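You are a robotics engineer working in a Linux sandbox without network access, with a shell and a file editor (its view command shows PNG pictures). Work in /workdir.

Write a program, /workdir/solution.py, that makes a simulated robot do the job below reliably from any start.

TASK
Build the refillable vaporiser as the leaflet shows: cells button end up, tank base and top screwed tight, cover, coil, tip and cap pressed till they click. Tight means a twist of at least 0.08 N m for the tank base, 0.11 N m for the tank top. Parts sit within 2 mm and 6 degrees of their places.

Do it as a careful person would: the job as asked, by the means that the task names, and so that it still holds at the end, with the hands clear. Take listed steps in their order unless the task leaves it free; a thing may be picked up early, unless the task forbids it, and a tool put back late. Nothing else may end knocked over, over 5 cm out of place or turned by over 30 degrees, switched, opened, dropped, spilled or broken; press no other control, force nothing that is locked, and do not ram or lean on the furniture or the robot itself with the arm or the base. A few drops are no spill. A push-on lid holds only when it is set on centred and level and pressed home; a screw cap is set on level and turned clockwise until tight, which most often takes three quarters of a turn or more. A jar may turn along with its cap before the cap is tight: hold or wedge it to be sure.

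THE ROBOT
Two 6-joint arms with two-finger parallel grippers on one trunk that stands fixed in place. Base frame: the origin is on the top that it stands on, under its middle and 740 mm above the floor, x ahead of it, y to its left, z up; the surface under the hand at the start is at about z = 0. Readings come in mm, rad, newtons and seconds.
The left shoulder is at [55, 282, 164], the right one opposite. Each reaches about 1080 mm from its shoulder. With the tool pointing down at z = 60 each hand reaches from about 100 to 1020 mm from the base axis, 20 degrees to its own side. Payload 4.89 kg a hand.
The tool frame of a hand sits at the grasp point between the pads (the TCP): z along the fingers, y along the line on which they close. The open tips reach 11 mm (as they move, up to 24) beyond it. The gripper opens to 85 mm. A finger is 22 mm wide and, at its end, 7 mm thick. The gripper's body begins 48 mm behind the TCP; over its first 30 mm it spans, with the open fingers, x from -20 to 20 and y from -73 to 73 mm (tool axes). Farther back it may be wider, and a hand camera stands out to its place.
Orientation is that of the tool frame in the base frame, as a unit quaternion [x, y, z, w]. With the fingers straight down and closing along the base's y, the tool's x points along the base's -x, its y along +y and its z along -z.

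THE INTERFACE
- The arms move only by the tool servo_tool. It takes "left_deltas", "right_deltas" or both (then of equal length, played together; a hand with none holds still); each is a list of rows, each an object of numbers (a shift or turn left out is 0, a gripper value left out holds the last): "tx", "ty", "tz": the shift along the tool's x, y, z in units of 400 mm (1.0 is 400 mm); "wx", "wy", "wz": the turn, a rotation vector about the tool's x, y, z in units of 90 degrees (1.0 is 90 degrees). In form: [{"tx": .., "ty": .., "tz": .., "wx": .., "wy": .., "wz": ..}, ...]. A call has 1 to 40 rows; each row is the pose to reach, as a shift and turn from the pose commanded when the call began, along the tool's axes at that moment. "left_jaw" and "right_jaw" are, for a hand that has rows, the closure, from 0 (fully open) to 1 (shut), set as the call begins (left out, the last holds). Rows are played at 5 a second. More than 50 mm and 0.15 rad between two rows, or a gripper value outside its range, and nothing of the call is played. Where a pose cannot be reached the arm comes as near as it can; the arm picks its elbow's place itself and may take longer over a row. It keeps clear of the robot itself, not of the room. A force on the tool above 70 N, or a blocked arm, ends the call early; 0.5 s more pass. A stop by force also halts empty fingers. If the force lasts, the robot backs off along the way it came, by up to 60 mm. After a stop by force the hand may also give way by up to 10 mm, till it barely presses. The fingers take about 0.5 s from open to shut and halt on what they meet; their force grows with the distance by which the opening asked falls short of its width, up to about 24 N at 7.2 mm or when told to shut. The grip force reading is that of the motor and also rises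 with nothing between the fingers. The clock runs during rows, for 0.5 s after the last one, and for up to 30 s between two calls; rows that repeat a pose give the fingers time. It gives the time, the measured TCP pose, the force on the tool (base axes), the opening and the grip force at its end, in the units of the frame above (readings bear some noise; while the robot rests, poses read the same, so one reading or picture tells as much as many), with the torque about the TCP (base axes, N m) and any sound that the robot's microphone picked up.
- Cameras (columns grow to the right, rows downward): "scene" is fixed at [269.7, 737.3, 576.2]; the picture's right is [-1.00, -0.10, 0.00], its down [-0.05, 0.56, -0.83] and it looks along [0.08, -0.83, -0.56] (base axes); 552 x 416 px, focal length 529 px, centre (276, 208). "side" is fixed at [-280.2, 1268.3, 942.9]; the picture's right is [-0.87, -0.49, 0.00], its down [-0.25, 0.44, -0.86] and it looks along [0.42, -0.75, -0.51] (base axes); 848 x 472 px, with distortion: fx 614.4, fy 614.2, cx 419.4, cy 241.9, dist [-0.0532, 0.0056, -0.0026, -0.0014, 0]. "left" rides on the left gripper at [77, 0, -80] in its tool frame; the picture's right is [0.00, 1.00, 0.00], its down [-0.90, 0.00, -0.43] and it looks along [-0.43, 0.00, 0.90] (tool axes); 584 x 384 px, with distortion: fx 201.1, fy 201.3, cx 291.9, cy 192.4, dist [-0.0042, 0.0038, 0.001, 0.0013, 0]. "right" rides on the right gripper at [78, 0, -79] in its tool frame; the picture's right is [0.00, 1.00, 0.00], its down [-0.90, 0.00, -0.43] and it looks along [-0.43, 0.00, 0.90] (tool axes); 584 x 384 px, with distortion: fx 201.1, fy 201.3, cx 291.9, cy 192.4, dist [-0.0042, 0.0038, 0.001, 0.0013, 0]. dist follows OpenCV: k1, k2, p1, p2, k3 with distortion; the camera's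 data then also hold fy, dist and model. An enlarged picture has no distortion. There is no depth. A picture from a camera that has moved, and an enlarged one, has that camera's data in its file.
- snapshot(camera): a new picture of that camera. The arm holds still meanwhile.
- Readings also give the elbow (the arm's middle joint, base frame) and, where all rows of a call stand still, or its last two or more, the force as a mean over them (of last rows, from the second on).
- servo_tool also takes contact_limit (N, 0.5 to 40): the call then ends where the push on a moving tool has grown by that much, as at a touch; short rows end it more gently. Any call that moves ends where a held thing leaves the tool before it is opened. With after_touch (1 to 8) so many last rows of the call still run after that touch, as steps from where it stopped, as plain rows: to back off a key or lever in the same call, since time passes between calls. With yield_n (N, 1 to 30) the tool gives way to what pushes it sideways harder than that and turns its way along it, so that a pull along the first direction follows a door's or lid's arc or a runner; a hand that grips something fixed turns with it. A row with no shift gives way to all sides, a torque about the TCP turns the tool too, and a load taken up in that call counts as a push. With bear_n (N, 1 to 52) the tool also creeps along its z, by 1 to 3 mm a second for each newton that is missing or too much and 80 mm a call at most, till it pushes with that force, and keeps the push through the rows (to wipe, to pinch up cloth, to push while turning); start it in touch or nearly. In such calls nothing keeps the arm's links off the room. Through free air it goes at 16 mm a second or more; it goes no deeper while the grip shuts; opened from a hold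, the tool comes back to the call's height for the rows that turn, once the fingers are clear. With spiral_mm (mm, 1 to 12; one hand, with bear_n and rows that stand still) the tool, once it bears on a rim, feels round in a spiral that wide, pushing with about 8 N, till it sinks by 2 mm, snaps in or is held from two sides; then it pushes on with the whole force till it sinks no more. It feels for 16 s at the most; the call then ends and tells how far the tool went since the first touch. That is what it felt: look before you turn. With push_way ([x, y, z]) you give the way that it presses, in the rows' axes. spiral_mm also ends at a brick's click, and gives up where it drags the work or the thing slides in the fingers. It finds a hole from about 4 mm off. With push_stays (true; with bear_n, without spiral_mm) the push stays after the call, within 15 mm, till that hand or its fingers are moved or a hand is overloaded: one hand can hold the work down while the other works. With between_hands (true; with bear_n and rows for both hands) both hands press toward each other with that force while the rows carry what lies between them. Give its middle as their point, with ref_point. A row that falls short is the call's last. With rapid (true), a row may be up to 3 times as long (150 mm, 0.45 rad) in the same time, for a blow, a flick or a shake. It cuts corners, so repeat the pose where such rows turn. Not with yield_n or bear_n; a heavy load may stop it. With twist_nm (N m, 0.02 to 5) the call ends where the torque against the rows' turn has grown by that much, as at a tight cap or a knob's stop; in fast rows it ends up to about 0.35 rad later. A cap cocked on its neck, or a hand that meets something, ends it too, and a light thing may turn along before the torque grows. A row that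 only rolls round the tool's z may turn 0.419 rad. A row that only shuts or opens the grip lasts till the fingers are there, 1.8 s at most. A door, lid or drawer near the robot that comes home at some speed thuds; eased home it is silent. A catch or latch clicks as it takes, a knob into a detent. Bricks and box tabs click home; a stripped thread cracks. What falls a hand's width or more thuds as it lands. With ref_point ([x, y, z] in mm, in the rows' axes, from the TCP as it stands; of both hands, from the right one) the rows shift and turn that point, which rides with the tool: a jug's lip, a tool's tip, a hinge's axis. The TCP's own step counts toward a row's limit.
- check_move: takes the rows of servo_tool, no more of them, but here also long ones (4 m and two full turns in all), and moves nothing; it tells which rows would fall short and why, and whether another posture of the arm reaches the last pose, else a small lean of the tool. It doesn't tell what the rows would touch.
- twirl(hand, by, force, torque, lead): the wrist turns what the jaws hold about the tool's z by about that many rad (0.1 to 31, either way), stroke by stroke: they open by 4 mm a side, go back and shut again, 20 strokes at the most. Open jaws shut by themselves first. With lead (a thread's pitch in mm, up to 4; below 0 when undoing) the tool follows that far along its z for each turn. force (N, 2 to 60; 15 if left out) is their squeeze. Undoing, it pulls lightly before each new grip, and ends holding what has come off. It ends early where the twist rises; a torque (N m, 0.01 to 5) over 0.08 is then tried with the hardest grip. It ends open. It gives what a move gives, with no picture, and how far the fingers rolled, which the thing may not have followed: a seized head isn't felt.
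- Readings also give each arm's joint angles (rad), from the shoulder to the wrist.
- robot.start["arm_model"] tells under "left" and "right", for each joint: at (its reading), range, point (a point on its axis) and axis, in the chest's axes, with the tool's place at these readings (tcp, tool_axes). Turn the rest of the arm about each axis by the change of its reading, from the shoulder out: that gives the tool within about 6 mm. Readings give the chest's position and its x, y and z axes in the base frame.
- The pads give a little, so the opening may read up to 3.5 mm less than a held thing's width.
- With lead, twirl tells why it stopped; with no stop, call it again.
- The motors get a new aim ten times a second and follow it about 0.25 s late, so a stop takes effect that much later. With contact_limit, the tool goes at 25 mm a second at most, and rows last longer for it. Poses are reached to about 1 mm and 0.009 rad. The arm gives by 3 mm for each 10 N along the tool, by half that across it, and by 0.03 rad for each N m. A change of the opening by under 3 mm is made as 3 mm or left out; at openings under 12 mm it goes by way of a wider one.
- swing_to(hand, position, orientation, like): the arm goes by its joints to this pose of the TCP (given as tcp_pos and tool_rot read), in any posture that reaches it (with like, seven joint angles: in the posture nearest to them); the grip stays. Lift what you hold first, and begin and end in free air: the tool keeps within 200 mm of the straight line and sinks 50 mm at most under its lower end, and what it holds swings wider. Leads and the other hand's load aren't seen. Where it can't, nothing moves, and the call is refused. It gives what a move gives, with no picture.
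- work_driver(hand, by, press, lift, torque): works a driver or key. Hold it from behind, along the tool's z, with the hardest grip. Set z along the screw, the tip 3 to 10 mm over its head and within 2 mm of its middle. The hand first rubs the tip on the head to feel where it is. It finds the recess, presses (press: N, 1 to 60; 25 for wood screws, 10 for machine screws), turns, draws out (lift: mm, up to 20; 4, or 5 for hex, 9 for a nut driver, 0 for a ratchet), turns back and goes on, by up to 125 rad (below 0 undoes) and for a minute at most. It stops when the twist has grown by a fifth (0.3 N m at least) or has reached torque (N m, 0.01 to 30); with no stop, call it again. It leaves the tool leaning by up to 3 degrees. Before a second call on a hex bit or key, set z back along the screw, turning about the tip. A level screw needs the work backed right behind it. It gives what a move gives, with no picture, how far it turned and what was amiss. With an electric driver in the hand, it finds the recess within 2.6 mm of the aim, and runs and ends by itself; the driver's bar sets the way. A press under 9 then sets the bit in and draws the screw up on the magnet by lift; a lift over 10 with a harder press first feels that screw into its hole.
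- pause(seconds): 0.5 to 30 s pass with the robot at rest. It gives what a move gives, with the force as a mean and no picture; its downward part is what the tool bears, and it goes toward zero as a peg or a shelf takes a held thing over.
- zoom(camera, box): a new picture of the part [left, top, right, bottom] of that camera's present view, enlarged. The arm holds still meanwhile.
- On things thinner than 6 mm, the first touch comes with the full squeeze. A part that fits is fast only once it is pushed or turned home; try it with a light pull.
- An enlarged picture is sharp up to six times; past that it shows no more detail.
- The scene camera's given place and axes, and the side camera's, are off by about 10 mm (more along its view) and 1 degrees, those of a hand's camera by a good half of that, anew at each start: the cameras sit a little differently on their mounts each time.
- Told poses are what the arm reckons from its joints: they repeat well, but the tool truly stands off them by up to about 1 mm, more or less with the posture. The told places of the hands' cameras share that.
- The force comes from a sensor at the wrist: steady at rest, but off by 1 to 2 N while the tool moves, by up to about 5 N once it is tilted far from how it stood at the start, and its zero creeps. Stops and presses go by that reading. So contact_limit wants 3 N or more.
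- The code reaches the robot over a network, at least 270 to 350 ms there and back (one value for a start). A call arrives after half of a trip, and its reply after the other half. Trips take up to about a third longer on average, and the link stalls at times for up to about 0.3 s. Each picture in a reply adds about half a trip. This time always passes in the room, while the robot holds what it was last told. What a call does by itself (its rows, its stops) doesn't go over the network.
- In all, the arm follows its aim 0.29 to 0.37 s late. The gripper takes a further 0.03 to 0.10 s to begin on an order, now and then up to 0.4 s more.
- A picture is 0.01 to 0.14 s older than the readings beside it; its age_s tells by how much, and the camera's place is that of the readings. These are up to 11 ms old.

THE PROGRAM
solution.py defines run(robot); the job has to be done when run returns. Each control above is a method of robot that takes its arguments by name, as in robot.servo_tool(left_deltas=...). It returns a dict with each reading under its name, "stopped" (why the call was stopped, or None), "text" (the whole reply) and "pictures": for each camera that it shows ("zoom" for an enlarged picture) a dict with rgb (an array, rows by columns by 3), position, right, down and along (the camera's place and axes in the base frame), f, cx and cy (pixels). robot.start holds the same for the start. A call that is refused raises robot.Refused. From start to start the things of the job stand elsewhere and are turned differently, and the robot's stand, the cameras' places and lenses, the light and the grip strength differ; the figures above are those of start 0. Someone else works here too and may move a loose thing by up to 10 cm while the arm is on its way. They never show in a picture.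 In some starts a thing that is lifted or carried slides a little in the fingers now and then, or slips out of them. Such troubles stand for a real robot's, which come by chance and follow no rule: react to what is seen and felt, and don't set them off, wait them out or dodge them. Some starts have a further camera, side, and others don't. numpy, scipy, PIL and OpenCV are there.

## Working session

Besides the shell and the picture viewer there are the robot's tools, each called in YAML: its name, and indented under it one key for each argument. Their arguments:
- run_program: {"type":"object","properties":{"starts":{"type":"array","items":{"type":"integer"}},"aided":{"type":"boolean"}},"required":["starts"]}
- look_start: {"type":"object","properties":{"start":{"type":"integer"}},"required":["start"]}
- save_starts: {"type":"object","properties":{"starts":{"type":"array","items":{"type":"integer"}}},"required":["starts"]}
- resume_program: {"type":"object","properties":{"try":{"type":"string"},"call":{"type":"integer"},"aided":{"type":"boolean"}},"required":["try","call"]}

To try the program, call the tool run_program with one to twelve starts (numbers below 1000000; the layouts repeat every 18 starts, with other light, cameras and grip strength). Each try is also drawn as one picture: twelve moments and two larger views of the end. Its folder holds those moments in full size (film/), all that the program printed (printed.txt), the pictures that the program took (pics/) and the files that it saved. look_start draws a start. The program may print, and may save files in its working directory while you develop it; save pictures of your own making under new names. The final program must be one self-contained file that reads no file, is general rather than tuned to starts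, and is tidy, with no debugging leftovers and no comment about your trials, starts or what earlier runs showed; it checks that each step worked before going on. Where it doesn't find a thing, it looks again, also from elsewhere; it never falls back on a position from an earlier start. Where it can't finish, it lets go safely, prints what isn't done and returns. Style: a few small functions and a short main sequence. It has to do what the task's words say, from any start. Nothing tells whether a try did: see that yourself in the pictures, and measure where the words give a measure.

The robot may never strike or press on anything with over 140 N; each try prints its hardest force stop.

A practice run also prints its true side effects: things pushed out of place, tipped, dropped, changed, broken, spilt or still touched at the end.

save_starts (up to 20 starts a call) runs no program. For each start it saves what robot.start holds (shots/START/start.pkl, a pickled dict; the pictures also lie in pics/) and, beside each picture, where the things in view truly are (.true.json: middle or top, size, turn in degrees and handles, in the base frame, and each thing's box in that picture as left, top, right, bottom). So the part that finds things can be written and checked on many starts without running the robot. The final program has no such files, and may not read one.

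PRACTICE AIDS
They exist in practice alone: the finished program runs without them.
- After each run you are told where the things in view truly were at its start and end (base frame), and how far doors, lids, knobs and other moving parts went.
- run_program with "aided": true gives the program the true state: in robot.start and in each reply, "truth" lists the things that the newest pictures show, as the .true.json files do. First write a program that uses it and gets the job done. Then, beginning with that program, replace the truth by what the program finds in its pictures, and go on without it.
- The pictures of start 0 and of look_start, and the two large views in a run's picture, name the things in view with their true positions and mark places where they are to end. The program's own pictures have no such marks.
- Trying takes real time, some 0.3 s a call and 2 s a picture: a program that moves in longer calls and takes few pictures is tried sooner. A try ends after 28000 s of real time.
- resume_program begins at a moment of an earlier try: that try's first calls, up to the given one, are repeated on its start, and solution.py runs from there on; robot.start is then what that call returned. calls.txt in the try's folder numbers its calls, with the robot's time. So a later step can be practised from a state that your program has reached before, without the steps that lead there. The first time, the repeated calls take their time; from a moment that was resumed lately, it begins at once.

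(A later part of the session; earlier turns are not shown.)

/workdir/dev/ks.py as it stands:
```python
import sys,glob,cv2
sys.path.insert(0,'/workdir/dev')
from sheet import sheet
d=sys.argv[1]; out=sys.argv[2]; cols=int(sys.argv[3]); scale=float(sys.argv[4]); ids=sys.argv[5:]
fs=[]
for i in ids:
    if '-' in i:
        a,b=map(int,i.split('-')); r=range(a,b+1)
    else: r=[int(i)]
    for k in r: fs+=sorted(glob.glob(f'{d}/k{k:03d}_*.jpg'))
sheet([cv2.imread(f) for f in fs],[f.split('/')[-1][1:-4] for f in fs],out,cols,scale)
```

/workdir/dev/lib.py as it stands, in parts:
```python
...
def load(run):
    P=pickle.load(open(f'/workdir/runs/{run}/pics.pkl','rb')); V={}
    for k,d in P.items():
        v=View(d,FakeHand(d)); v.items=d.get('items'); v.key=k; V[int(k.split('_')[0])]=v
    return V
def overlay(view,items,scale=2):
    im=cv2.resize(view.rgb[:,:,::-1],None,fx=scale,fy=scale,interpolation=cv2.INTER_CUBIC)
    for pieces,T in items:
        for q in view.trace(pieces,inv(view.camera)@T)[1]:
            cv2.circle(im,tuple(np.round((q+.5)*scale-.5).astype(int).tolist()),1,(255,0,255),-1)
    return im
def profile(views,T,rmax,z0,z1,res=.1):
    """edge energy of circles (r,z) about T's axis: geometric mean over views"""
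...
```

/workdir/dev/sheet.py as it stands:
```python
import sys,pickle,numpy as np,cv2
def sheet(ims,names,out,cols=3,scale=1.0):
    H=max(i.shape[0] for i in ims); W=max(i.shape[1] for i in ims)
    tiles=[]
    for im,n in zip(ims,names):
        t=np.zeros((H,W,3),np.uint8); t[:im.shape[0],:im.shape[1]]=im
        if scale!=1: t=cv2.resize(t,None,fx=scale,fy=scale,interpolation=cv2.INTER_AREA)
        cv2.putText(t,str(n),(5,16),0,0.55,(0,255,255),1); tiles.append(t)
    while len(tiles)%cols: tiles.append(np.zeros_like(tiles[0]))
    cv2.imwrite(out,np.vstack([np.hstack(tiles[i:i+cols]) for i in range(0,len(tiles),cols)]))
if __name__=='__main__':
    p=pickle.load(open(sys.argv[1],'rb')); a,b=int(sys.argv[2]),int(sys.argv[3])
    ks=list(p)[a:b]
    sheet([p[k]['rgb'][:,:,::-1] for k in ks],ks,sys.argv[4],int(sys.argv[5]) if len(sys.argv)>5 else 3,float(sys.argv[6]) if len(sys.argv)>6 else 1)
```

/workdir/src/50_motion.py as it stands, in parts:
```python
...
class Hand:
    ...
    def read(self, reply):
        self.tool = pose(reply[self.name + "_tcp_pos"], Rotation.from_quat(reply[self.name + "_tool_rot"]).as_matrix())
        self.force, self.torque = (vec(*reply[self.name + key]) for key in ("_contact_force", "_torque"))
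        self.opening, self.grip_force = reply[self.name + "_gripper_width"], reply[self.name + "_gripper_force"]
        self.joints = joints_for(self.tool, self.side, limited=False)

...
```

resume_program:
  try: "014_start2"
  call: 257
  aided: true

```text
start 2: the program ran to its end; ended at 741 s after 142 calls; force stops 0; side effects: none; picture: runs/017_start2/film.png
truly, at the start (base frame, mm): vaporiser body middle [256.0, 112.0, 38.0], turned -58.0 degrees; battery cell middle [272.0, 200.0, 33.0], turned 115.0 degrees; battery cell middle [408.0, 95.0, 33.0], turned -95.0 degrees; air ring middle [334.0, -79.0, 17.0], turned -90.0 degrees; seal ring middle [334.0, -131.0, 16.0], turned -90.0 degrees; tank tube middle [470.0, 67.0, 13.0], turned -39.0 degrees; cell cover middle [447.0, -12.0, 8.0], turned 94.0 degrees; tank base middle [353.0, -220.0, 15.0], turned -71.0 degrees; heating coil middle [300.0, 27.0, 6.0], turned -60.0 degrees; tank top middle [574.0, -209.0, 12.0], turned -86.0 degrees; drip tip middle [364.0, 141.0, 8.0], turned -123.0 degrees; dust cap middle [274.0, -237.0, 7.0], turned 28.0 degrees; leaflet middle [614.0, 41.0, 133.0], turned -89.0 degrees; dosing plunger middle [384.0, 406.0, 63.0], turned -90.0 degrees; dosing plunger middle [384.0, 450.0, 63.0], turned -90.0 degrees; dosing plunger middle [384.0, 494.0, 63.0], turned -90.0 degrees
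truly, at the end (base frame, mm): vaporiser body middle [269.0, 112.0, 38.0], turned -74.0 degrees; air ring middle [276.0, 87.0, 89.0], turned -155.0 degrees; seal ring middle [276.0, 88.0, 95.0], turned -154.0 degrees; tank tube middle [276.0, 88.0, 110.0], turned -64.0 degrees; cell cover middle [265.0, 127.0, 68.0], turned 106.0 degrees; tank base middle [276.0, 87.0, 87.0], turned -86.0 degrees; heating coil middle [276.0, 87.0, 106.0], turned 47.0 degrees; tank top middle [276.0, 87.0, 123.0], turned 95.0 degrees; drip tip middle [276.0, 87.0, 140.0], turned 47.0 degrees; dust cap middle [276.0, 87.0, 147.0], turned 13.0 degrees; dosing plunger middle [384.0, 406.0, 63.0], turned -90.0 degrees; thumb nut middle [294.0, 415.0, 9.0], turned -90.0 degrees; dosing plunger middle [384.0, 450.0, 63.0], turned -90.0 degrees; leaflet middle [614.0, 41.0, 133.0], turned -89.0 degrees; dosing plunger middle [384.0, 494.0, 63.0], turned -90.0 degrees
.9 l servo8 {'bear_n': 28} p [275.8, 87.0, 174.7] F [-4.0, 1.7, 28.1] T [-0.01, 0.08, 0.05] w 0.0 34.8 heard: snap
  >> 28 off [ 0.35 -0.68 -0.06] F [-4.   1.7 28.1]
  >> tamped off [ 0.05 -0.38  0.34] F [-0.9  0.4  3.6]
  truth [('vaporiser body', [269.0, 112.0, 38.0], -75.0, 0, [0.0, 76.0]), ('drip tip', [276.0, 88.0, 140.0], 46.0, 0, [129.0, 151.0])]
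measure dust cap [ 274. -237.    0.] -> [ 274.08 -237.14    1.56] yaw 1.0 0.45 0.14
   settle [-0.22 -0.34  0.76]
measure stack [268.48 112.52  -0.46] -> [269.02 112.08  -0.72] yaw -74.8 0.6 0.64
inhand dust cap [-0.17  0.   27.44] -> [-1.5  -0.31 29.97] [ -1.85   0.95 -57.26] 0.33
   settle [0.62 0.34 0.32]
   #125 t708.9 l servo11 {'contact_limit': 3} p [276.2, 87.5, 170.0] F [-0.5, 0.8, 0.5] T [-0.08, -0.01, 0.04] w 20.4 7.4 stopped in row 9 (left hand): the force on the tool changed by as much as was asked; the commanded pose now lies on the row's line, as far along as the tool got
  >> down off [0.48 0.16 4.28] F [-0.5  0.8  0.5]
  truth [('vaporiser body', [269.0, 112.0, 38.0], -75.0, 0, [0.0, 76.0]), ('dust cap', [276.0, 88.0, 148.0], 13.0, 0, [141.0, 155.0])]
   #130 t716.4 l servo9 {'contact_limit': 4} p [275.1, 87.1, 179.5] F [-0.3, 0.6, 0.7] T [-0.09, -0.01, 0.04] w 0.0 34.7 stopped in row 7 (left hand): the force on the tool changed by as much as was asked; the commanded pose now lies on the row's line, as far along as the tool got
  >> tamp touch off [-0.67 -0.08  3.  ] F [-0.3  0.6  0.7]
   #131 t718.9 l servo8 {'bear_n': 6} p [275.4, 86.8, 179.2] F [-1.5, 1.2, 7.9] T [0.0, 0.03, 0.04] w 0.0 35.1 
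  >> 6 off [-0.37 -0.38  2.7 ] F [-1.5  1.2  7.9]
   #132 t721.4 l servo8 {'bear_n': 10} p [275.5, 86.8, 179.1] F [-2.1, 2.1, 10.7] T [-0.03, 0.04, 0.04] w 0.0 34.8 
  >> 10 off [-0.27 -0.38  2.6 ] F [-2.1  2.1 10.7]
   #133 t723.9 l servo8 {'bear_n': 15} p [275.6, 87.0, 178.9] F [-2.4, 0.6, 14.9] T [0.0, 0.04, 0.05] w 0.0 34.3 
  >> 15 off [-0.17 -0.18  2.4 ] F [-2.4  0.6 14.9]
   #134 t726.4 l servo8 {'bear_n': 20} p [275.8, 86.7, 178.7] F [-2.4, 1.8, 19.8] T [0.0, 0.09, 0.03] w 0.0 34.3 
  >> 20 off [ 0.03 -0.48  2.2 ] F [-2.4  1.8 19.8]
   #135 t728.9 l servo8 {'bear_n': 28} p [276.1, 86.5, 177.6] F [-4.3, 2.1, 28.1] T [0.1, 0.05, 0.03] w 0.0 34.8 heard: snap
  >> 28 off [ 0.33 -0.68  1.1 ] F [-4.3  2.1 28.1]
  >> tamped off [-0.37 -0.38  1.7 ] F [-1.4  1.3  5.4]
  truth [('vaporiser body', [269.0, 112.0, 38.0], -74.0, 0, [0.0, 76.0]), ('dust cap', [276.0, 87.0, 147.0], 13.0, 0, [140.0, 154.0])]
```

```bash
cd /workdir && cat runs/017_start2/printed.txt | grep -v 'left_jaw' | cut -c1-170 | head -90; ls runs/017_start2 | grep ^k | tr '\n' ' '
```

```text
  truth [('vaporiser body', [266.0, 114.0, 38.0], -72.0, 0, [0.0, 76.0]), ('tank tube', [274.0, 90.0, 110.0], -61.0, 1, [97.0, 123.0])]
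measure tank top [ 574. -209.    0.] -> [ 574.04 -209.29    1.02] yaw 2.2 0.34 0.43
   settle [0.14 0.01 0.26]
measure stack [266. 113.   0.] -> [266.05 113.38  -0.26] yaw -71.9 0.56 0.62
inhand tank top [-0.11  0.   36.38] -> [-1.2   0.17 38.28] [ -1.53   0.66 -57.27] 0.56
   settle [ 0.73  0.07 -0.58]
   #19 t502.2 l servo13 {'contact_limit': 4} p [273.8, 88.8, 152.3] F [0.2, 1.2, 0.6] T [-0.07, 0.03, 0.03] w 29.6 43.7 stopped in row 10 (left hand): the force on the to
  >> down off [-0.23 -0.17  5.18] F [0.2 1.2 0.6]
  truth [('vaporiser body', [266.0, 114.0, 38.0], -72.0, 1, [0.0, 76.0]), ('tank top', [274.0, 89.0, 127.0], 112.0, 1, [115.0, 139.0])]
   #21 t510.0 l servo28 {'bear_n': 8, 'twist_nm': 0.07} p [274.4, 88.0, 151.3] F [0.4, 0.9, 7.0] T [-0.24, 0.0, 0.04] w 29.6 44.3 
  >> spin off [ 0.37 -0.97  4.18] F [0.4 0.9 7. ]
   #26 t527.3 l servo28 {'bear_n': 8, 'twist_nm': 0.07} p [273.6, 88.2, 150.0] F [-1.3, 1.0, 8.3] T [-0.11, -0.03, 0.04] w 30.0 40.7 
  >> spin off [-0.43 -0.77  2.88] F [-1.3  1.   8.3]
   #31 t543.9 l servo28 {'bear_n': 8, 'twist_nm': 0.07} p [273.6, 88.4, 148.6] F [-1.1, 2.0, 8.4] T [-0.02, 0.09, 0.05] w 30.0 39.5 
  >> spin off [-0.43 -0.57  1.48] F [-1.1  2.   8.4]
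   #36 t560.1 l servo28 {'bear_n': 8, 'twist_nm': 0.07} p [273.9, 88.4, 148.8] F [-1.8, 1.3, 7.7] T [0.07, 0.0, 0.04] w 30.0 39.5 
  >> spin off [-0.13 -0.57  1.68] F [-1.8  1.3  7.7]
   #41 t572.9 l servo28 {'bear_n': 8, 'twist_nm': 0.07} p [274.7, 87.8, 148.1] F [-0.7, 0.1, 0.0] T [0.02, -0.14, -0.08] w 30.0 36.7 stopped in row 16 (left hand): the to
  >> spin off [ 0.67 -1.17  0.98] F [-0.7  0.1  0. ]
  truth [('vaporiser body', [265.0, 112.0, 38.0], -69.0, 0, [0.0, 76.0]), ('tank top', [274.0, 88.0, 123.0], 104.0, 0, [111.0, 135.0])]
   #43 t575.1 l servo4 {'bear_n': 22} p [275.4, 87.6, 147.9] F [-3.6, 1.4, 20.4] T [0.05, 0.05, 0.0] w 30.0 37.6 
   #44 t576.6 l servo3 {'bear_n': 22} p [275.4, 87.6, 147.0] F [-2.8, 1.8, 20.1] T [-0.04, 0.03, 0.18] w 30.0 37.2 
  truth [('vaporiser body', [267.0, 112.0, 38.0], -71.0, 0, [0.0, 76.0]), ('tank top', [275.0, 88.0, 123.0], 101.0, 0, [111.0, 135.0])]
   #46 t578.5 l servo3 {'bear_n': 22} p [275.5, 87.6, 145.7] F [-0.1, 1.7, 19.4] T [0.0, 0.0, 0.18] w 29.6 37.3 
  truth [('vaporiser body', [267.0, 112.0, 38.0], -72.0, 0, [0.0, 76.0]), ('tank top', [275.0, 88.0, 123.0], 100.0, 0, [111.0, 135.0])]
   #48 t580.5 l servo3 {'bear_n': 22} p [275.4, 87.4, 143.9] F [-0.3, 0.8, 19.0] T [0.06, -0.06, 0.17] w 29.6 36.6 
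  truth [('vaporiser body', [267.0, 112.0, 38.0], -72.0, 0, [0.0, 76.0]), ('tank top', [275.0, 88.0, 123.0], 100.0, 0, [111.0, 135.0])]
   #50 t583.1 l servo3 {'bear_n': 22} p [275.4, 87.2, 142.3] F [-0.7, 2.0, 17.5] T [0.03, -0.13, 0.12] w 30.0 44.3 
  truth [('vaporiser body', [267.0, 112.0, 38.0], -73.0, 0, [0.0, 76.0]), ('tank top', [275.0, 88.0, 123.0], 99.0, 0, [111.0, 135.0])]
   #52 t585.1 l servo3 {'bear_n': 22} p [275.4, 86.8, 141.0] F [-0.5, 2.0, 19.2] T [-0.05, 0.1, 0.23] w 29.6 44.1 
  truth [('vaporiser body', [268.0, 113.0, 38.0], -73.0, 0, [0.0, 76.0]), ('tank top', [275.0, 88.0, 123.0], 98.0, 0, [111.0, 135.0])]
   #54 t587.0 l servo3 {'bear_n': 22} p [275.4, 86.6, 140.4] F [-1.0, 2.2, 19.6] T [-0.03, -0.01, 0.24] w 29.6 44.3 
  truth [('vaporiser body', [269.0, 113.0, 38.0], -75.0, 0, [0.0, 76.0]), ('tank top', [275.0, 88.0, 123.0], 94.0, 0, [111.0, 135.0])]
  truth [('vaporiser body', [269.0, 113.0, 38.0], -75.0, 0, [0.0, 76.0]), ('tank top', [275.0, 88.0, 123.0], 94.0, 0, [111.0, 135.0])]
measure drip tip [358.17 131.67   7.5 ] -> [358.38 132.07   9.6 ] yaw -125.0 0.5 0.51
[(np.float64(7.877554465332833), 1), (np.float64(-4.091983259968828), -1)]
   #65 t604.2 l servo6 {'contact_limit': 5} p [368.6, 148.3, 26.4] F [0.4, 4.2, -1.7] T [-0.62, 0.11, 0.15] w 25.2 0.1 
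inhand drip tip [-6.04  0.   24.95] -> [-5.23 -0.23 25.22] [ 45.9    0.3  -34.29] 0.16
[-78, -51, 13, -14, 4, -99, -32, -20, -8, 0, -2, -51]
upright? [0. 0. 1.] [408.49  24.7   19.25]
inhand drip tip [-6.04  0.   24.95] -> [-4.71 -0.21 24.4 ] [ 46.02   0.85 -34.12] 0.23
   #72 t618.2 l servo8 {'contact_limit': 3} p [408.1, 24.6, 23.0] F [0.0, 7.2, -2.5] T [-0.89, 0.15, 0.38] w 14.7 31.0 stopped in row 3 (left hand): the force on the tool
  >> stand off [-0.39 -0.1   3.75] F [ 0.   7.2 -2.5]
  truth [('drip tip', [398.0, 8.0, 11.0], 60.0, 0, [0.0, 22.0])]
measure drip tip [399.63   9.96   0.  ] -> [398.89   8.17   1.17] yaw -0.0 0.56 0.68
   settle [-0.11 -0.33  0.75]
measure stack [266.05 113.38  -0.26] -> [268.48 112.52  -0.46] yaw -74.3 0.43 0.59
inhand drip tip [-0.24  0.   34.03] -> [ 0.53  0.47 32.75] [  0.22   0.1  -57.3 ] 0.57
   settle [-0.42  0.21  0.07]
   #91 t648.2 l servo8 {'contact_limit': 4} p [275.4, 88.2, 165.2] F [0.5, 0.2, 0.7] T [-0.04, 0.09, 0.03] w 14.7 37.9 stopped in row 7 (left hand): the force on the tool
  >> down off [0.02 0.29 2.63] F [0.5 0.2 0.7]
   #92 t650.8 l servo8 {'bear_n': 5} p [275.6, 88.0, 165.1] F [-0.5, 1.3, 5.3] T [-0.04, 0.12, 0.03] w 14.7 38.0 
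  >> 5 off [0.22 0.09 2.53] F [-0.5  1.3  5.3]
  truth [('vaporiser body', [269.0, 113.0, 38.0], -75.0, 0, [0.0, 76.0]), ('drip tip', [275.0, 88.0, 141.0], 46.0, 0, [130.0, 152.0])]
   #98 t659.8 l servo9 {'contact_limit': 4} p [274.9, 87.6, 176.3] F [0.0, 0.2, 0.8] T [-0.04, 0.02, 0.02] w 0.0 35.2 stopped in row 8 (left hand): the force on the tool 
  >> tamp touch off [-0.55 -0.08  1.54] F [0.  0.2 0.8]
   #99 t662.4 l servo8 {'bear_n': 10} p [275.1, 87.3, 176.0] F [-0.9, 0.9, 10.0] T [0.05, 0.09, 0.02] w 0.0 34.7 
  >> 10 off [-0.35 -0.38  1.24] F [-0.9  0.9 10. ]
   #100 t664.9 l servo8 {'bear_n': 15} p [275.9, 87.1, 175.8] F [-2.2, 2.0, 15.5] T [0.01, 0.09, 0.03] w 0.0 35.0 
  >> 15 off [ 0.45 -0.58  1.04] F [-2.2  2.  15.5]
   #101 t667.4 l servo8 {'bear_n': 20} p [275.6, 87.1, 175.6] F [-2.0, 2.3, 20.2] T [-0.02, 0.02, 0.02] w 0.0 34.7 
  >> 20 off [ 0.15 -0.58  0.84] F [-2.   2.3 20.2]
   #102 t669.9 l servo8 {'bear_n': 28} p [275.8, 87.0, 174.7] F [-4.0, 1.7, 28.1] T [-0.01, 0.08, 0.05] w 0.0 34.8 heard: snap
  >> 28 off [ 0.35 -0.68 -0.06] F [-4.   1.7 28.1]
  >> tamped off [ 0.05 -0.38  0.34] F [-0.9  0.4  3.6]
  truth [('vaporiser body', [269.0, 112.0, 38.0], -75.0, 0, [0.0, 76.0]), ('drip tip', [276.0, 88.0, 140.0], 46.0, 0, [129.0, 151.0])]
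measure dust cap [ 274. -237.    0.] -> [ 274.08 -237.14    1.56] yaw 1.0 0.45 0.14
   settle [-0.22 -0.34  0.76]
measure stack [268.48 112.52  -0.46] -> [269.02 112.08  -0.72] yaw -74.8 0.6 0.64
inhand dust cap [-0.17  0.   27.44] -> [-1.5  -0.31 29.97] [ -1.85   0.95 -57.26] 0.33
   settle [0.62 0.34 0.32]
   #125 t708.9 l servo11 {'contact_limit': 3} p [276.2, 87.5, 170.0] F [-0.5, 0.8, 0.5] T [-0.08, -0.01, 0.04] w 20.4 7.4 stopped in row 9 (left hand): the force on the t
  >> down off [0.48 0.16 4.28] F [-0.5  0.8  0.5]
  truth [('vaporiser body', [269.0, 112.0, 38.0], -75.0, 0, [0.0, 76.0]), ('dust cap', [276.0, 88.0, 148.0], 13.0, 0, [141.0, 155.0])]
   #130 t716.4 l servo9 {'contact_limit': 4} p [275.1, 87.1, 179.5] F [-0.3, 0.6, 0.7] T [-0.09, -0.01, 0.04] w 0.0 34.7 stopped in row 7 (left hand): the force on the to
  >> tamp touch off [-0.67 -0.08  3.  ] F [-0.3  0.6  0.7]
   #131 t718.9 l servo8 {'bear_n': 6} p [275.4, 86.8, 179.2] F [-1.5, 1.2, 7.9] T [0.0, 0.03, 0.04] w 0.0 35.1 
  >> 6 off [-0.37 -0.38  2.7 ] F [-1.5  1.2  7.9]
   #132 t721.4 l servo8 {'bear_n': 10} p [275.5, 86.8, 179.1] F [-2.1, 2.1, 10.7] T [-0.03, 0.04, 0.04] w 0.0 34.8 
  >> 10 off [-0.27 -0.38  2.6 ] F [-2.1  2.1 10.7]
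   #133 t723.9 l servo8 {'bear_n': 15} p [275.6, 87.0, 178.9] F [-2.4, 0.6, 14.9] T [0.0, 0.04, 0.05] w 0.0 34.3 
  >> 15 off [-0.17 -0.18  2.4 ] F [-2.4  0.6 14.9]
   #134 t726.4 l servo8 {'bear_n': 20} p [275.8, 86.7, 178.7] F [-2.4, 1.8, 19.8] T [0.0, 0.09, 0.03] w 0.0 34.3 
  >> 20 off [ 0.03 -0.48  2.2 ] F [-2.4  1.8 19.8]
   #135 t728.9 l servo8 {'bear_n': 28} p [276.1, 86.5, 177.6] F [-4.3, 2.1, 28.1] T [0.1, 0.05, 0.03] w 0.0 34.8 heard: snap
  >> 28 off [ 0.33 -0.68  1.1 ] F [-4.3  2.1 28.1]
  >> tamped off [-0.37 -0.38  1.7 ] F [-1.4  1.3  5.4]
  truth [('vaporiser body', [269.0, 112.0, 38.0], -74.0, 0, [0.0, 76.0]), ('dust cap', [276.0, 87.0, 147.0], 13.0, 0, [140.0, 154.0])]
k000_after.jpg k001_tank_top.jpg k002_tank_top.jpg k003_stack.jpg k004_stack.jpg k005_hand_tank_top.jpg k006_after.jpg k007_after.jpg k008_after.jpg k009_after.jpg k010_after.jpg k011_after.jpg k012_after.jpg k013_after.jpg k014_after.jpg k015_drip_tip.jpg k016_drip_tip.jpg k017_hand_drip_tip.jpg k018_hand_drip_tip.jpg k019_after.jpg k020_drip_tip.jpg k021_drip_tip.jpg k022_stack.jpg k023_stack.jpg k024_hand_drip_tip.jpg k025_after.jpg k026_after.jpg k027_side.jpg k028_side.jpg k029_dust_cap.jpg k030_dust_cap.jpg k031_stack.jpg k032_stack.jpg k033_hand_dust_cap.jpg k034_after.jpg k035_after.jpg k036_side.jpg k037_side.jpg 
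```

```bash
cd /workdir
python3 dev/ks.py runs/017_start2 pics/a.png 4 .75 1 2 5 15 16 17 21 23 24 27 29 30 32 33 36 37
```

```text
(no output)
```

View /workdir/pics/a.png

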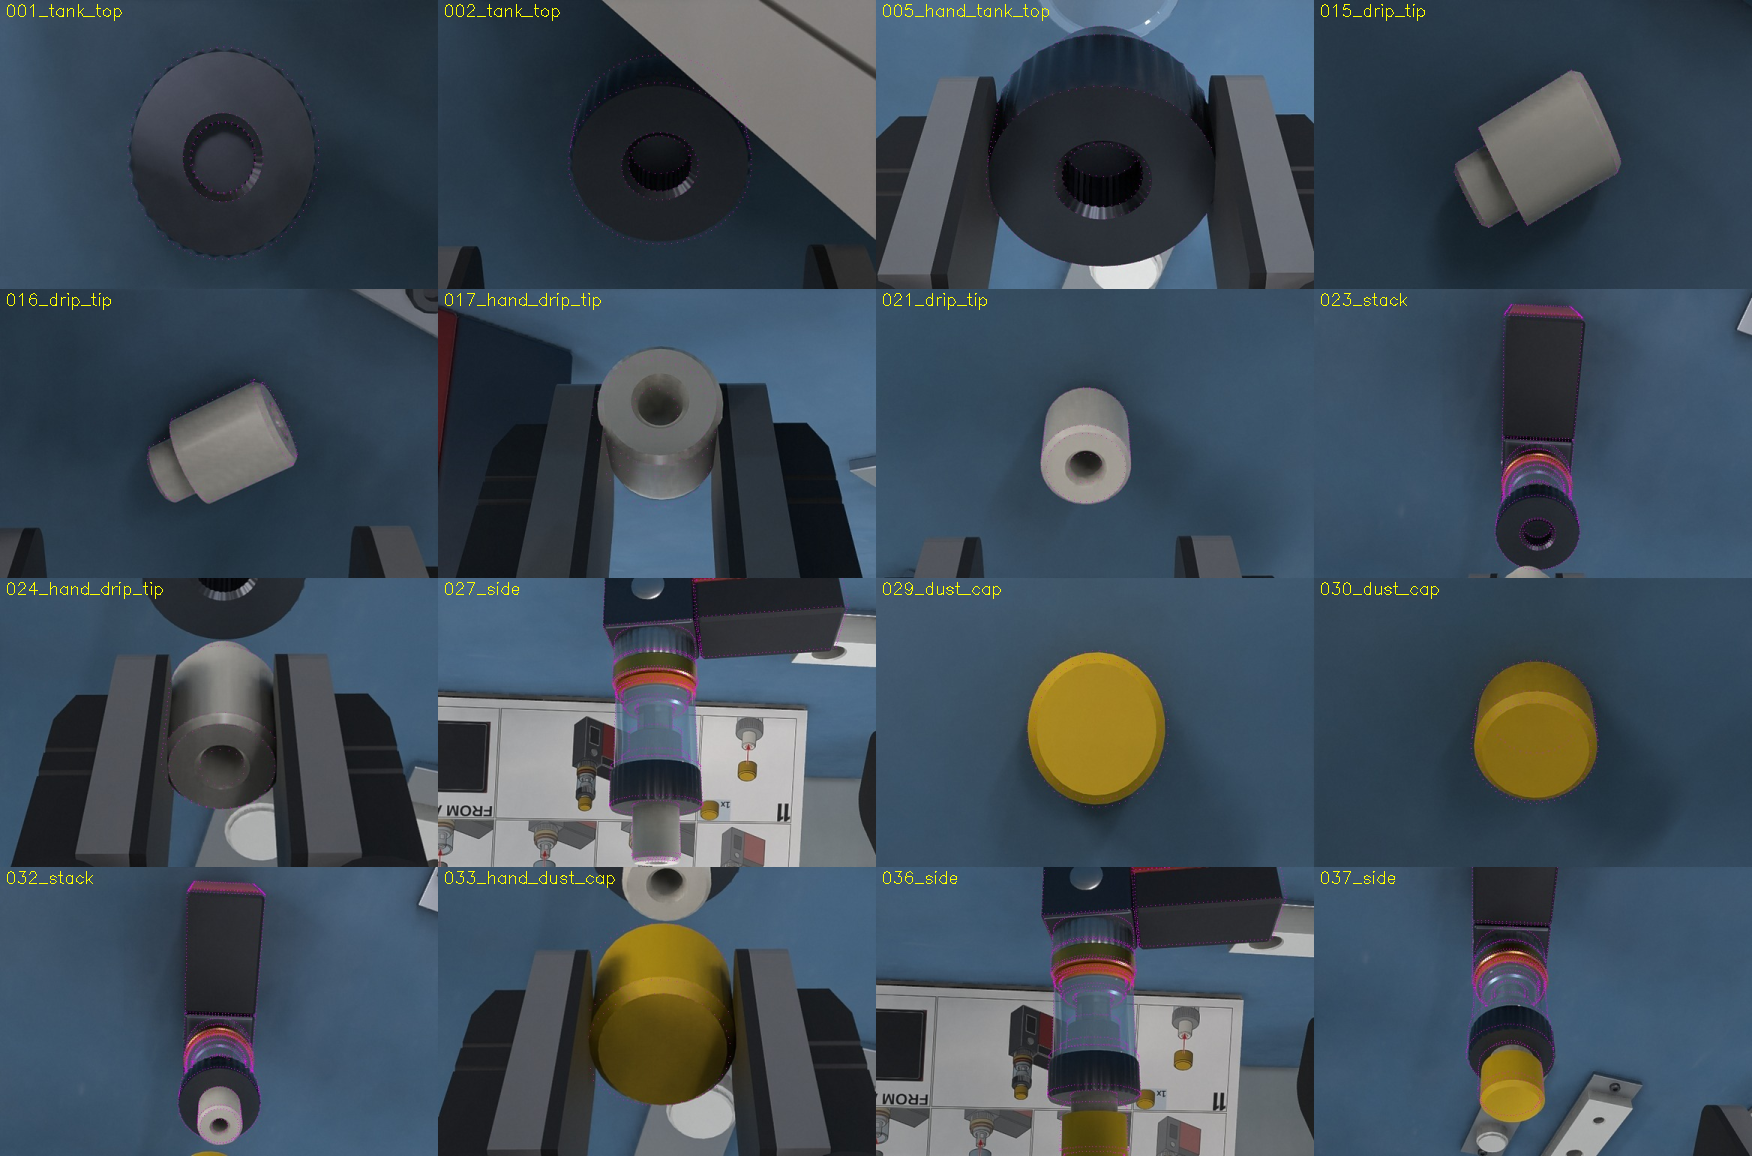

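```bash
cd /workdir && cat > dev/p1.py <<'EOF'
exec(open('/workdir/dev/lib.py').read())
V=load('017_start2'); W=load('014_start2'); U=load('013_start2'); S=load('007_start2')
def go(name,vs,rmax,z0,z1):
    T=vs[0].items[0].copy(); T[2,3]=0
    m,L=profile(vs,T,rmax,z0,z1)
    print(name,[tuple(float(x) for x in l) for l in sorted(L,key=lambda t:-t[2])[:9]])
go('cap',[V[29],V[30]],13,-2,18)
go('top',[V[1],V[2]],17,8,28)
go('tip',[V[20],V[21]],10,-2,26)
go('seal',[W[13],W[14]],17,11,22)
go('air',[U[0],U[1]],17,11,24)
go('tube',[W[19],W[20]],17,-2,30)
go('coil',[W[5],W[6]],9,-2,30)
go('cell',[S[0],S[1]],11,50,70)
ims=[overlay(v,[],1.5) for v in (W[13],W[14],W[17],V[29])]
cv2.imwrite('/workdir/pics/a.png',np.vstack([np.hstack(ims[:2]),np.hstack(ims[2:])]))
EOF
python3 dev/p1.py; python3 - <<'EOF'
import pickle
P=pickle.load(open('/workdir/runs/006_start2/pics.pkl','rb')); print(list(P))
EOF
```

```text
cap [(13.9, 10.2, 0.78), (3.4, 10.9, 0.54), (15.4, 8.8, 0.52), (17.9, 9.9, 0.48), (8.6, 10.5, 0.47), (5.4, 10.7, 0.46), (7.0, 10.6, 0.46), (7.7, 10.6, 0.46), (-0.2, 9.7, 0.43)]
top [(25.1, 6.3, 0.65), (24.9, 14.4, 0.54), (21.6, 6.4, 0.44), (14.7, 6.7, 0.41), (13.8, 6.8, 0.4), (8.0, 7.0, 0.38), (9.1, 7.0, 0.37), (11.5, 6.9, 0.37), (12.4, 6.8, 0.37)]
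tip [(22.3, 7.5, 0.8), (21.8, 2.6, 0.73), (23.1, 3.5, 0.58), (23.3, 6.7, 0.57), (9.2, 8.2, 0.56), (11.9, 2.5, 0.51), (24.8, 7.4, 0.51), (14.0, 7.9, 0.5), (15.7, 7.8, 0.5)]
seal [(18.1, 10.3, 0.81), (18.8, 14.1, 0.8), (19.0, 11.4, 0.76), (18.1, 11.4, 0.75), (17.6, 14.4, 0.72), (16.3, 14.3, 0.68), (15.3, 11.7, 0.66), (20.9, 11.3, 0.66), (16.7, 11.5, 0.65)]
air [(20.0, 15.3, 0.79), (16.8, 11.6, 0.75), (20.0, 12.8, 0.7), (14.2, 12.9, 0.69), (20.9, 14.8, 0.69), (15.6, 12.7, 0.68), (15.7, 15.7, 0.64), (20.9, 13.3, 0.63), (17.0, 15.6, 0.59)]
tube [(26.4, 14.0, 0.74), (1.2, 11.5, 0.62), (26.5, 11.5, 0.58), (0.4, 11.8, 0.56), (0.3, 13.7, 0.5), (21.8, 14.4, 0.49), (1.1, 13.5, 0.48), (23.3, 14.3, 0.48), (1.2, 14.1, 0.46)]
coil [(26.7, 6.0, 0.71), (28.0, 5.1, 0.61), (28.1, 3.1, 0.61), (4.3, 6.9, 0.52), (5.7, 6.9, 0.52), (6.4, 6.9, 0.52), (14.1, 6.5, 0.52), (7.8, 6.8, 0.51), (9.9, 6.7, 0.51)]
cell [(65.1, 7.0, 0.85), (64.5, 9.1, 0.64), (61.4, 9.3, 0.57), (65.8, 4.1, 0.54), (68.4, 6.8, 0.53), (60.1, 7.2, 0.52), (56.9, 7.4, 0.51), (51.2, 7.6, 0.5), (62.6, 7.1, 0.5)]
['right_cal0_0_200_-25', 'right_cal80_0_200_-25', 'right_cal80_0_190_10', 'right_cal160_0_200_-25', 'right_cal160_0_190_10', 'right_cal0_20_200_0', 'right_cal0_0_300_-25', 'left_cal0_0_200_-25', 'left_cal-80_0_200_-25', 'left_cal-80_0_190_10', 'left_cal-160_0_200_-25', 'left_cal-160_0_190_10', 'left_cal0_20_200_0', 'left_cal0_0_300_-25', 'battery cell_own', 'battery cell_side', 'battery cell_under', 'cell cover_own', 'cell cover_side', 'cell cover_under', 'tank base_own', 'tank base_side', 'tank base_under', 'air ring_own', 'air ring_side', 'air ring_under', 'seal ring_own', 'seal ring_side', 'seal ring_under', 'tank tube_own', 'tank tube_side', 'tank tube_under', 'tank top_own', 'tank top_side', 'tank top_under', 'dust cap_own',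 'dust cap_side', 'dust cap_under', 'heating coil_top', 'heating coil_top2', 'drip tip_top', 'drip tip_top2', 'body0', 'body1', 'body2', 'body3']
```

View /workdir/pics/a.png

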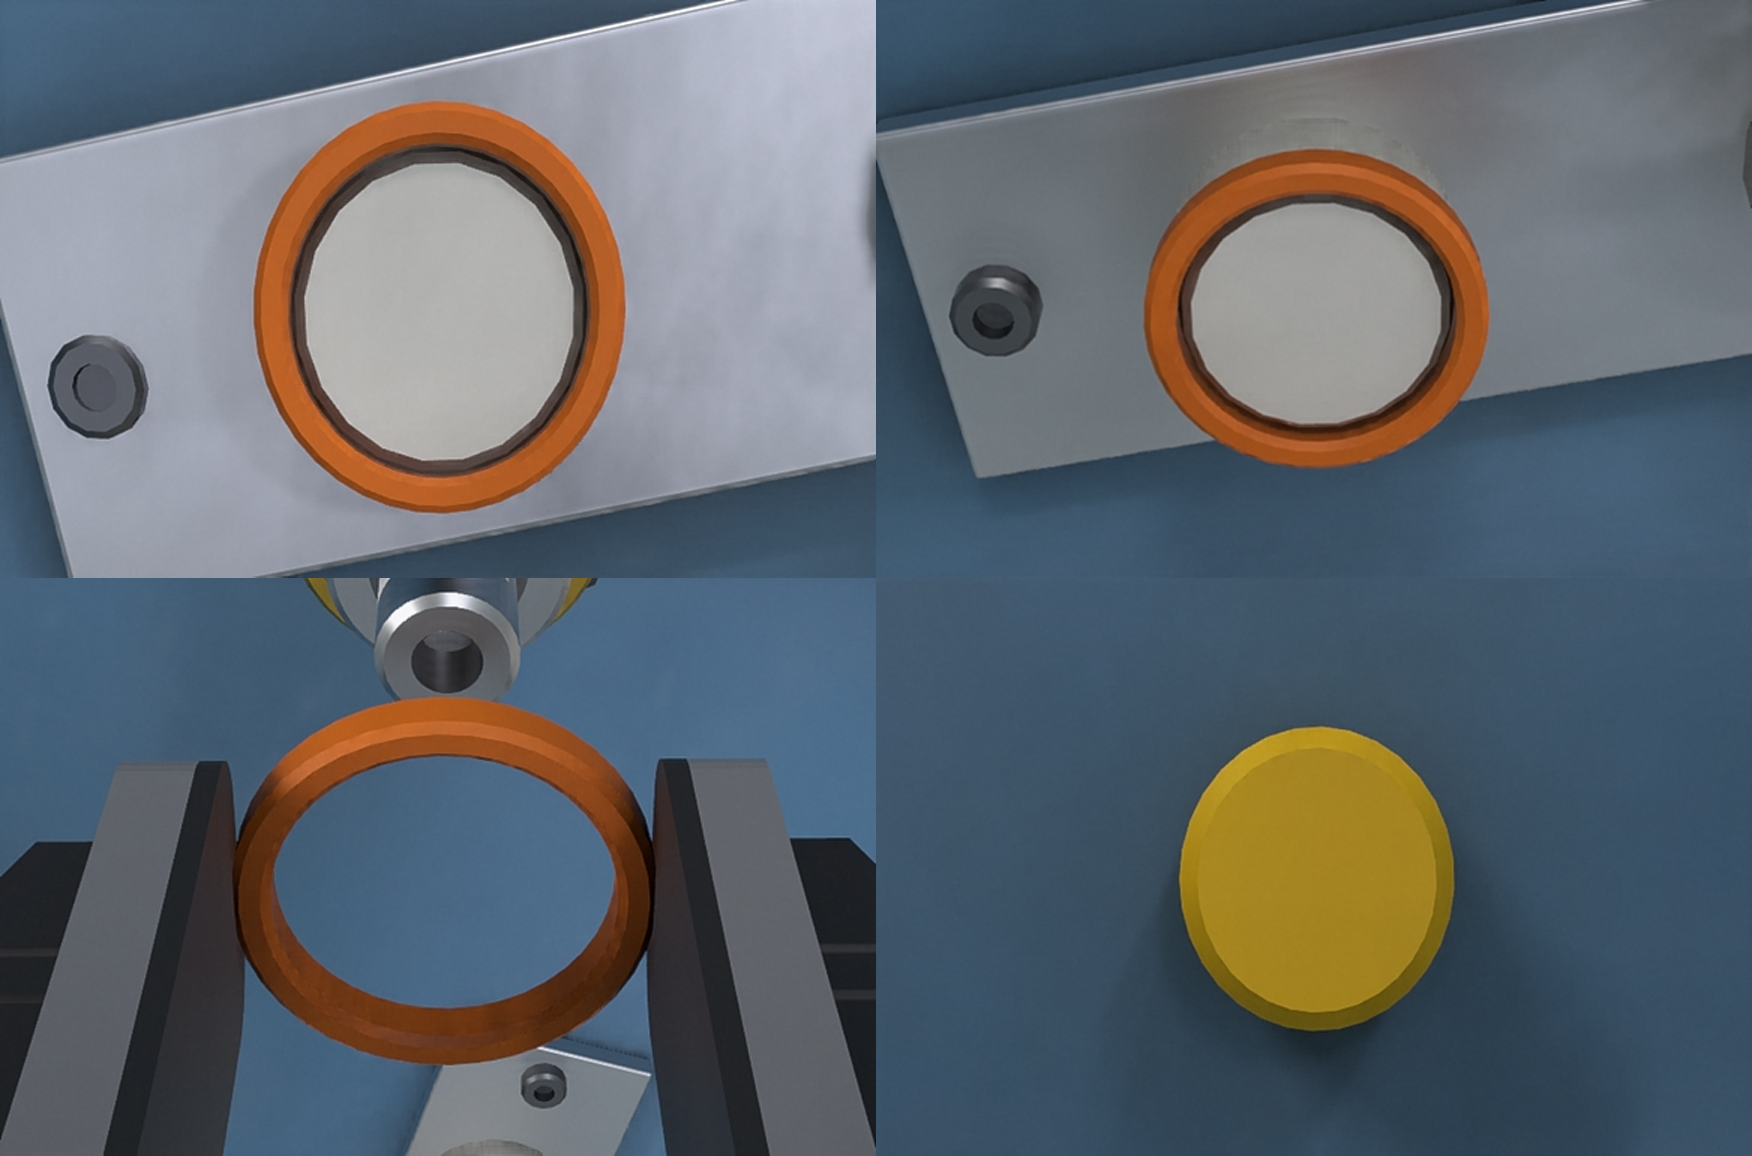

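```bash
cd /workdir && python3 - <<'EOF'
import pickle,sys
sys.path.insert(0,'dev')
from sheet import sheet
P=pickle.load(open('/workdir/runs/006_start2/pics.pkl','rb'))
ks=['cell cover_under','cell cover_side','tank top_under','tank top_side','dust cap_under','battery cell_under','body0','body1','body2']
sheet([P[k]['rgb'][:,:,::-1] for k in ks],ks,'pics/a.png',3,.9)
EOF
```

```text
(no output)
```

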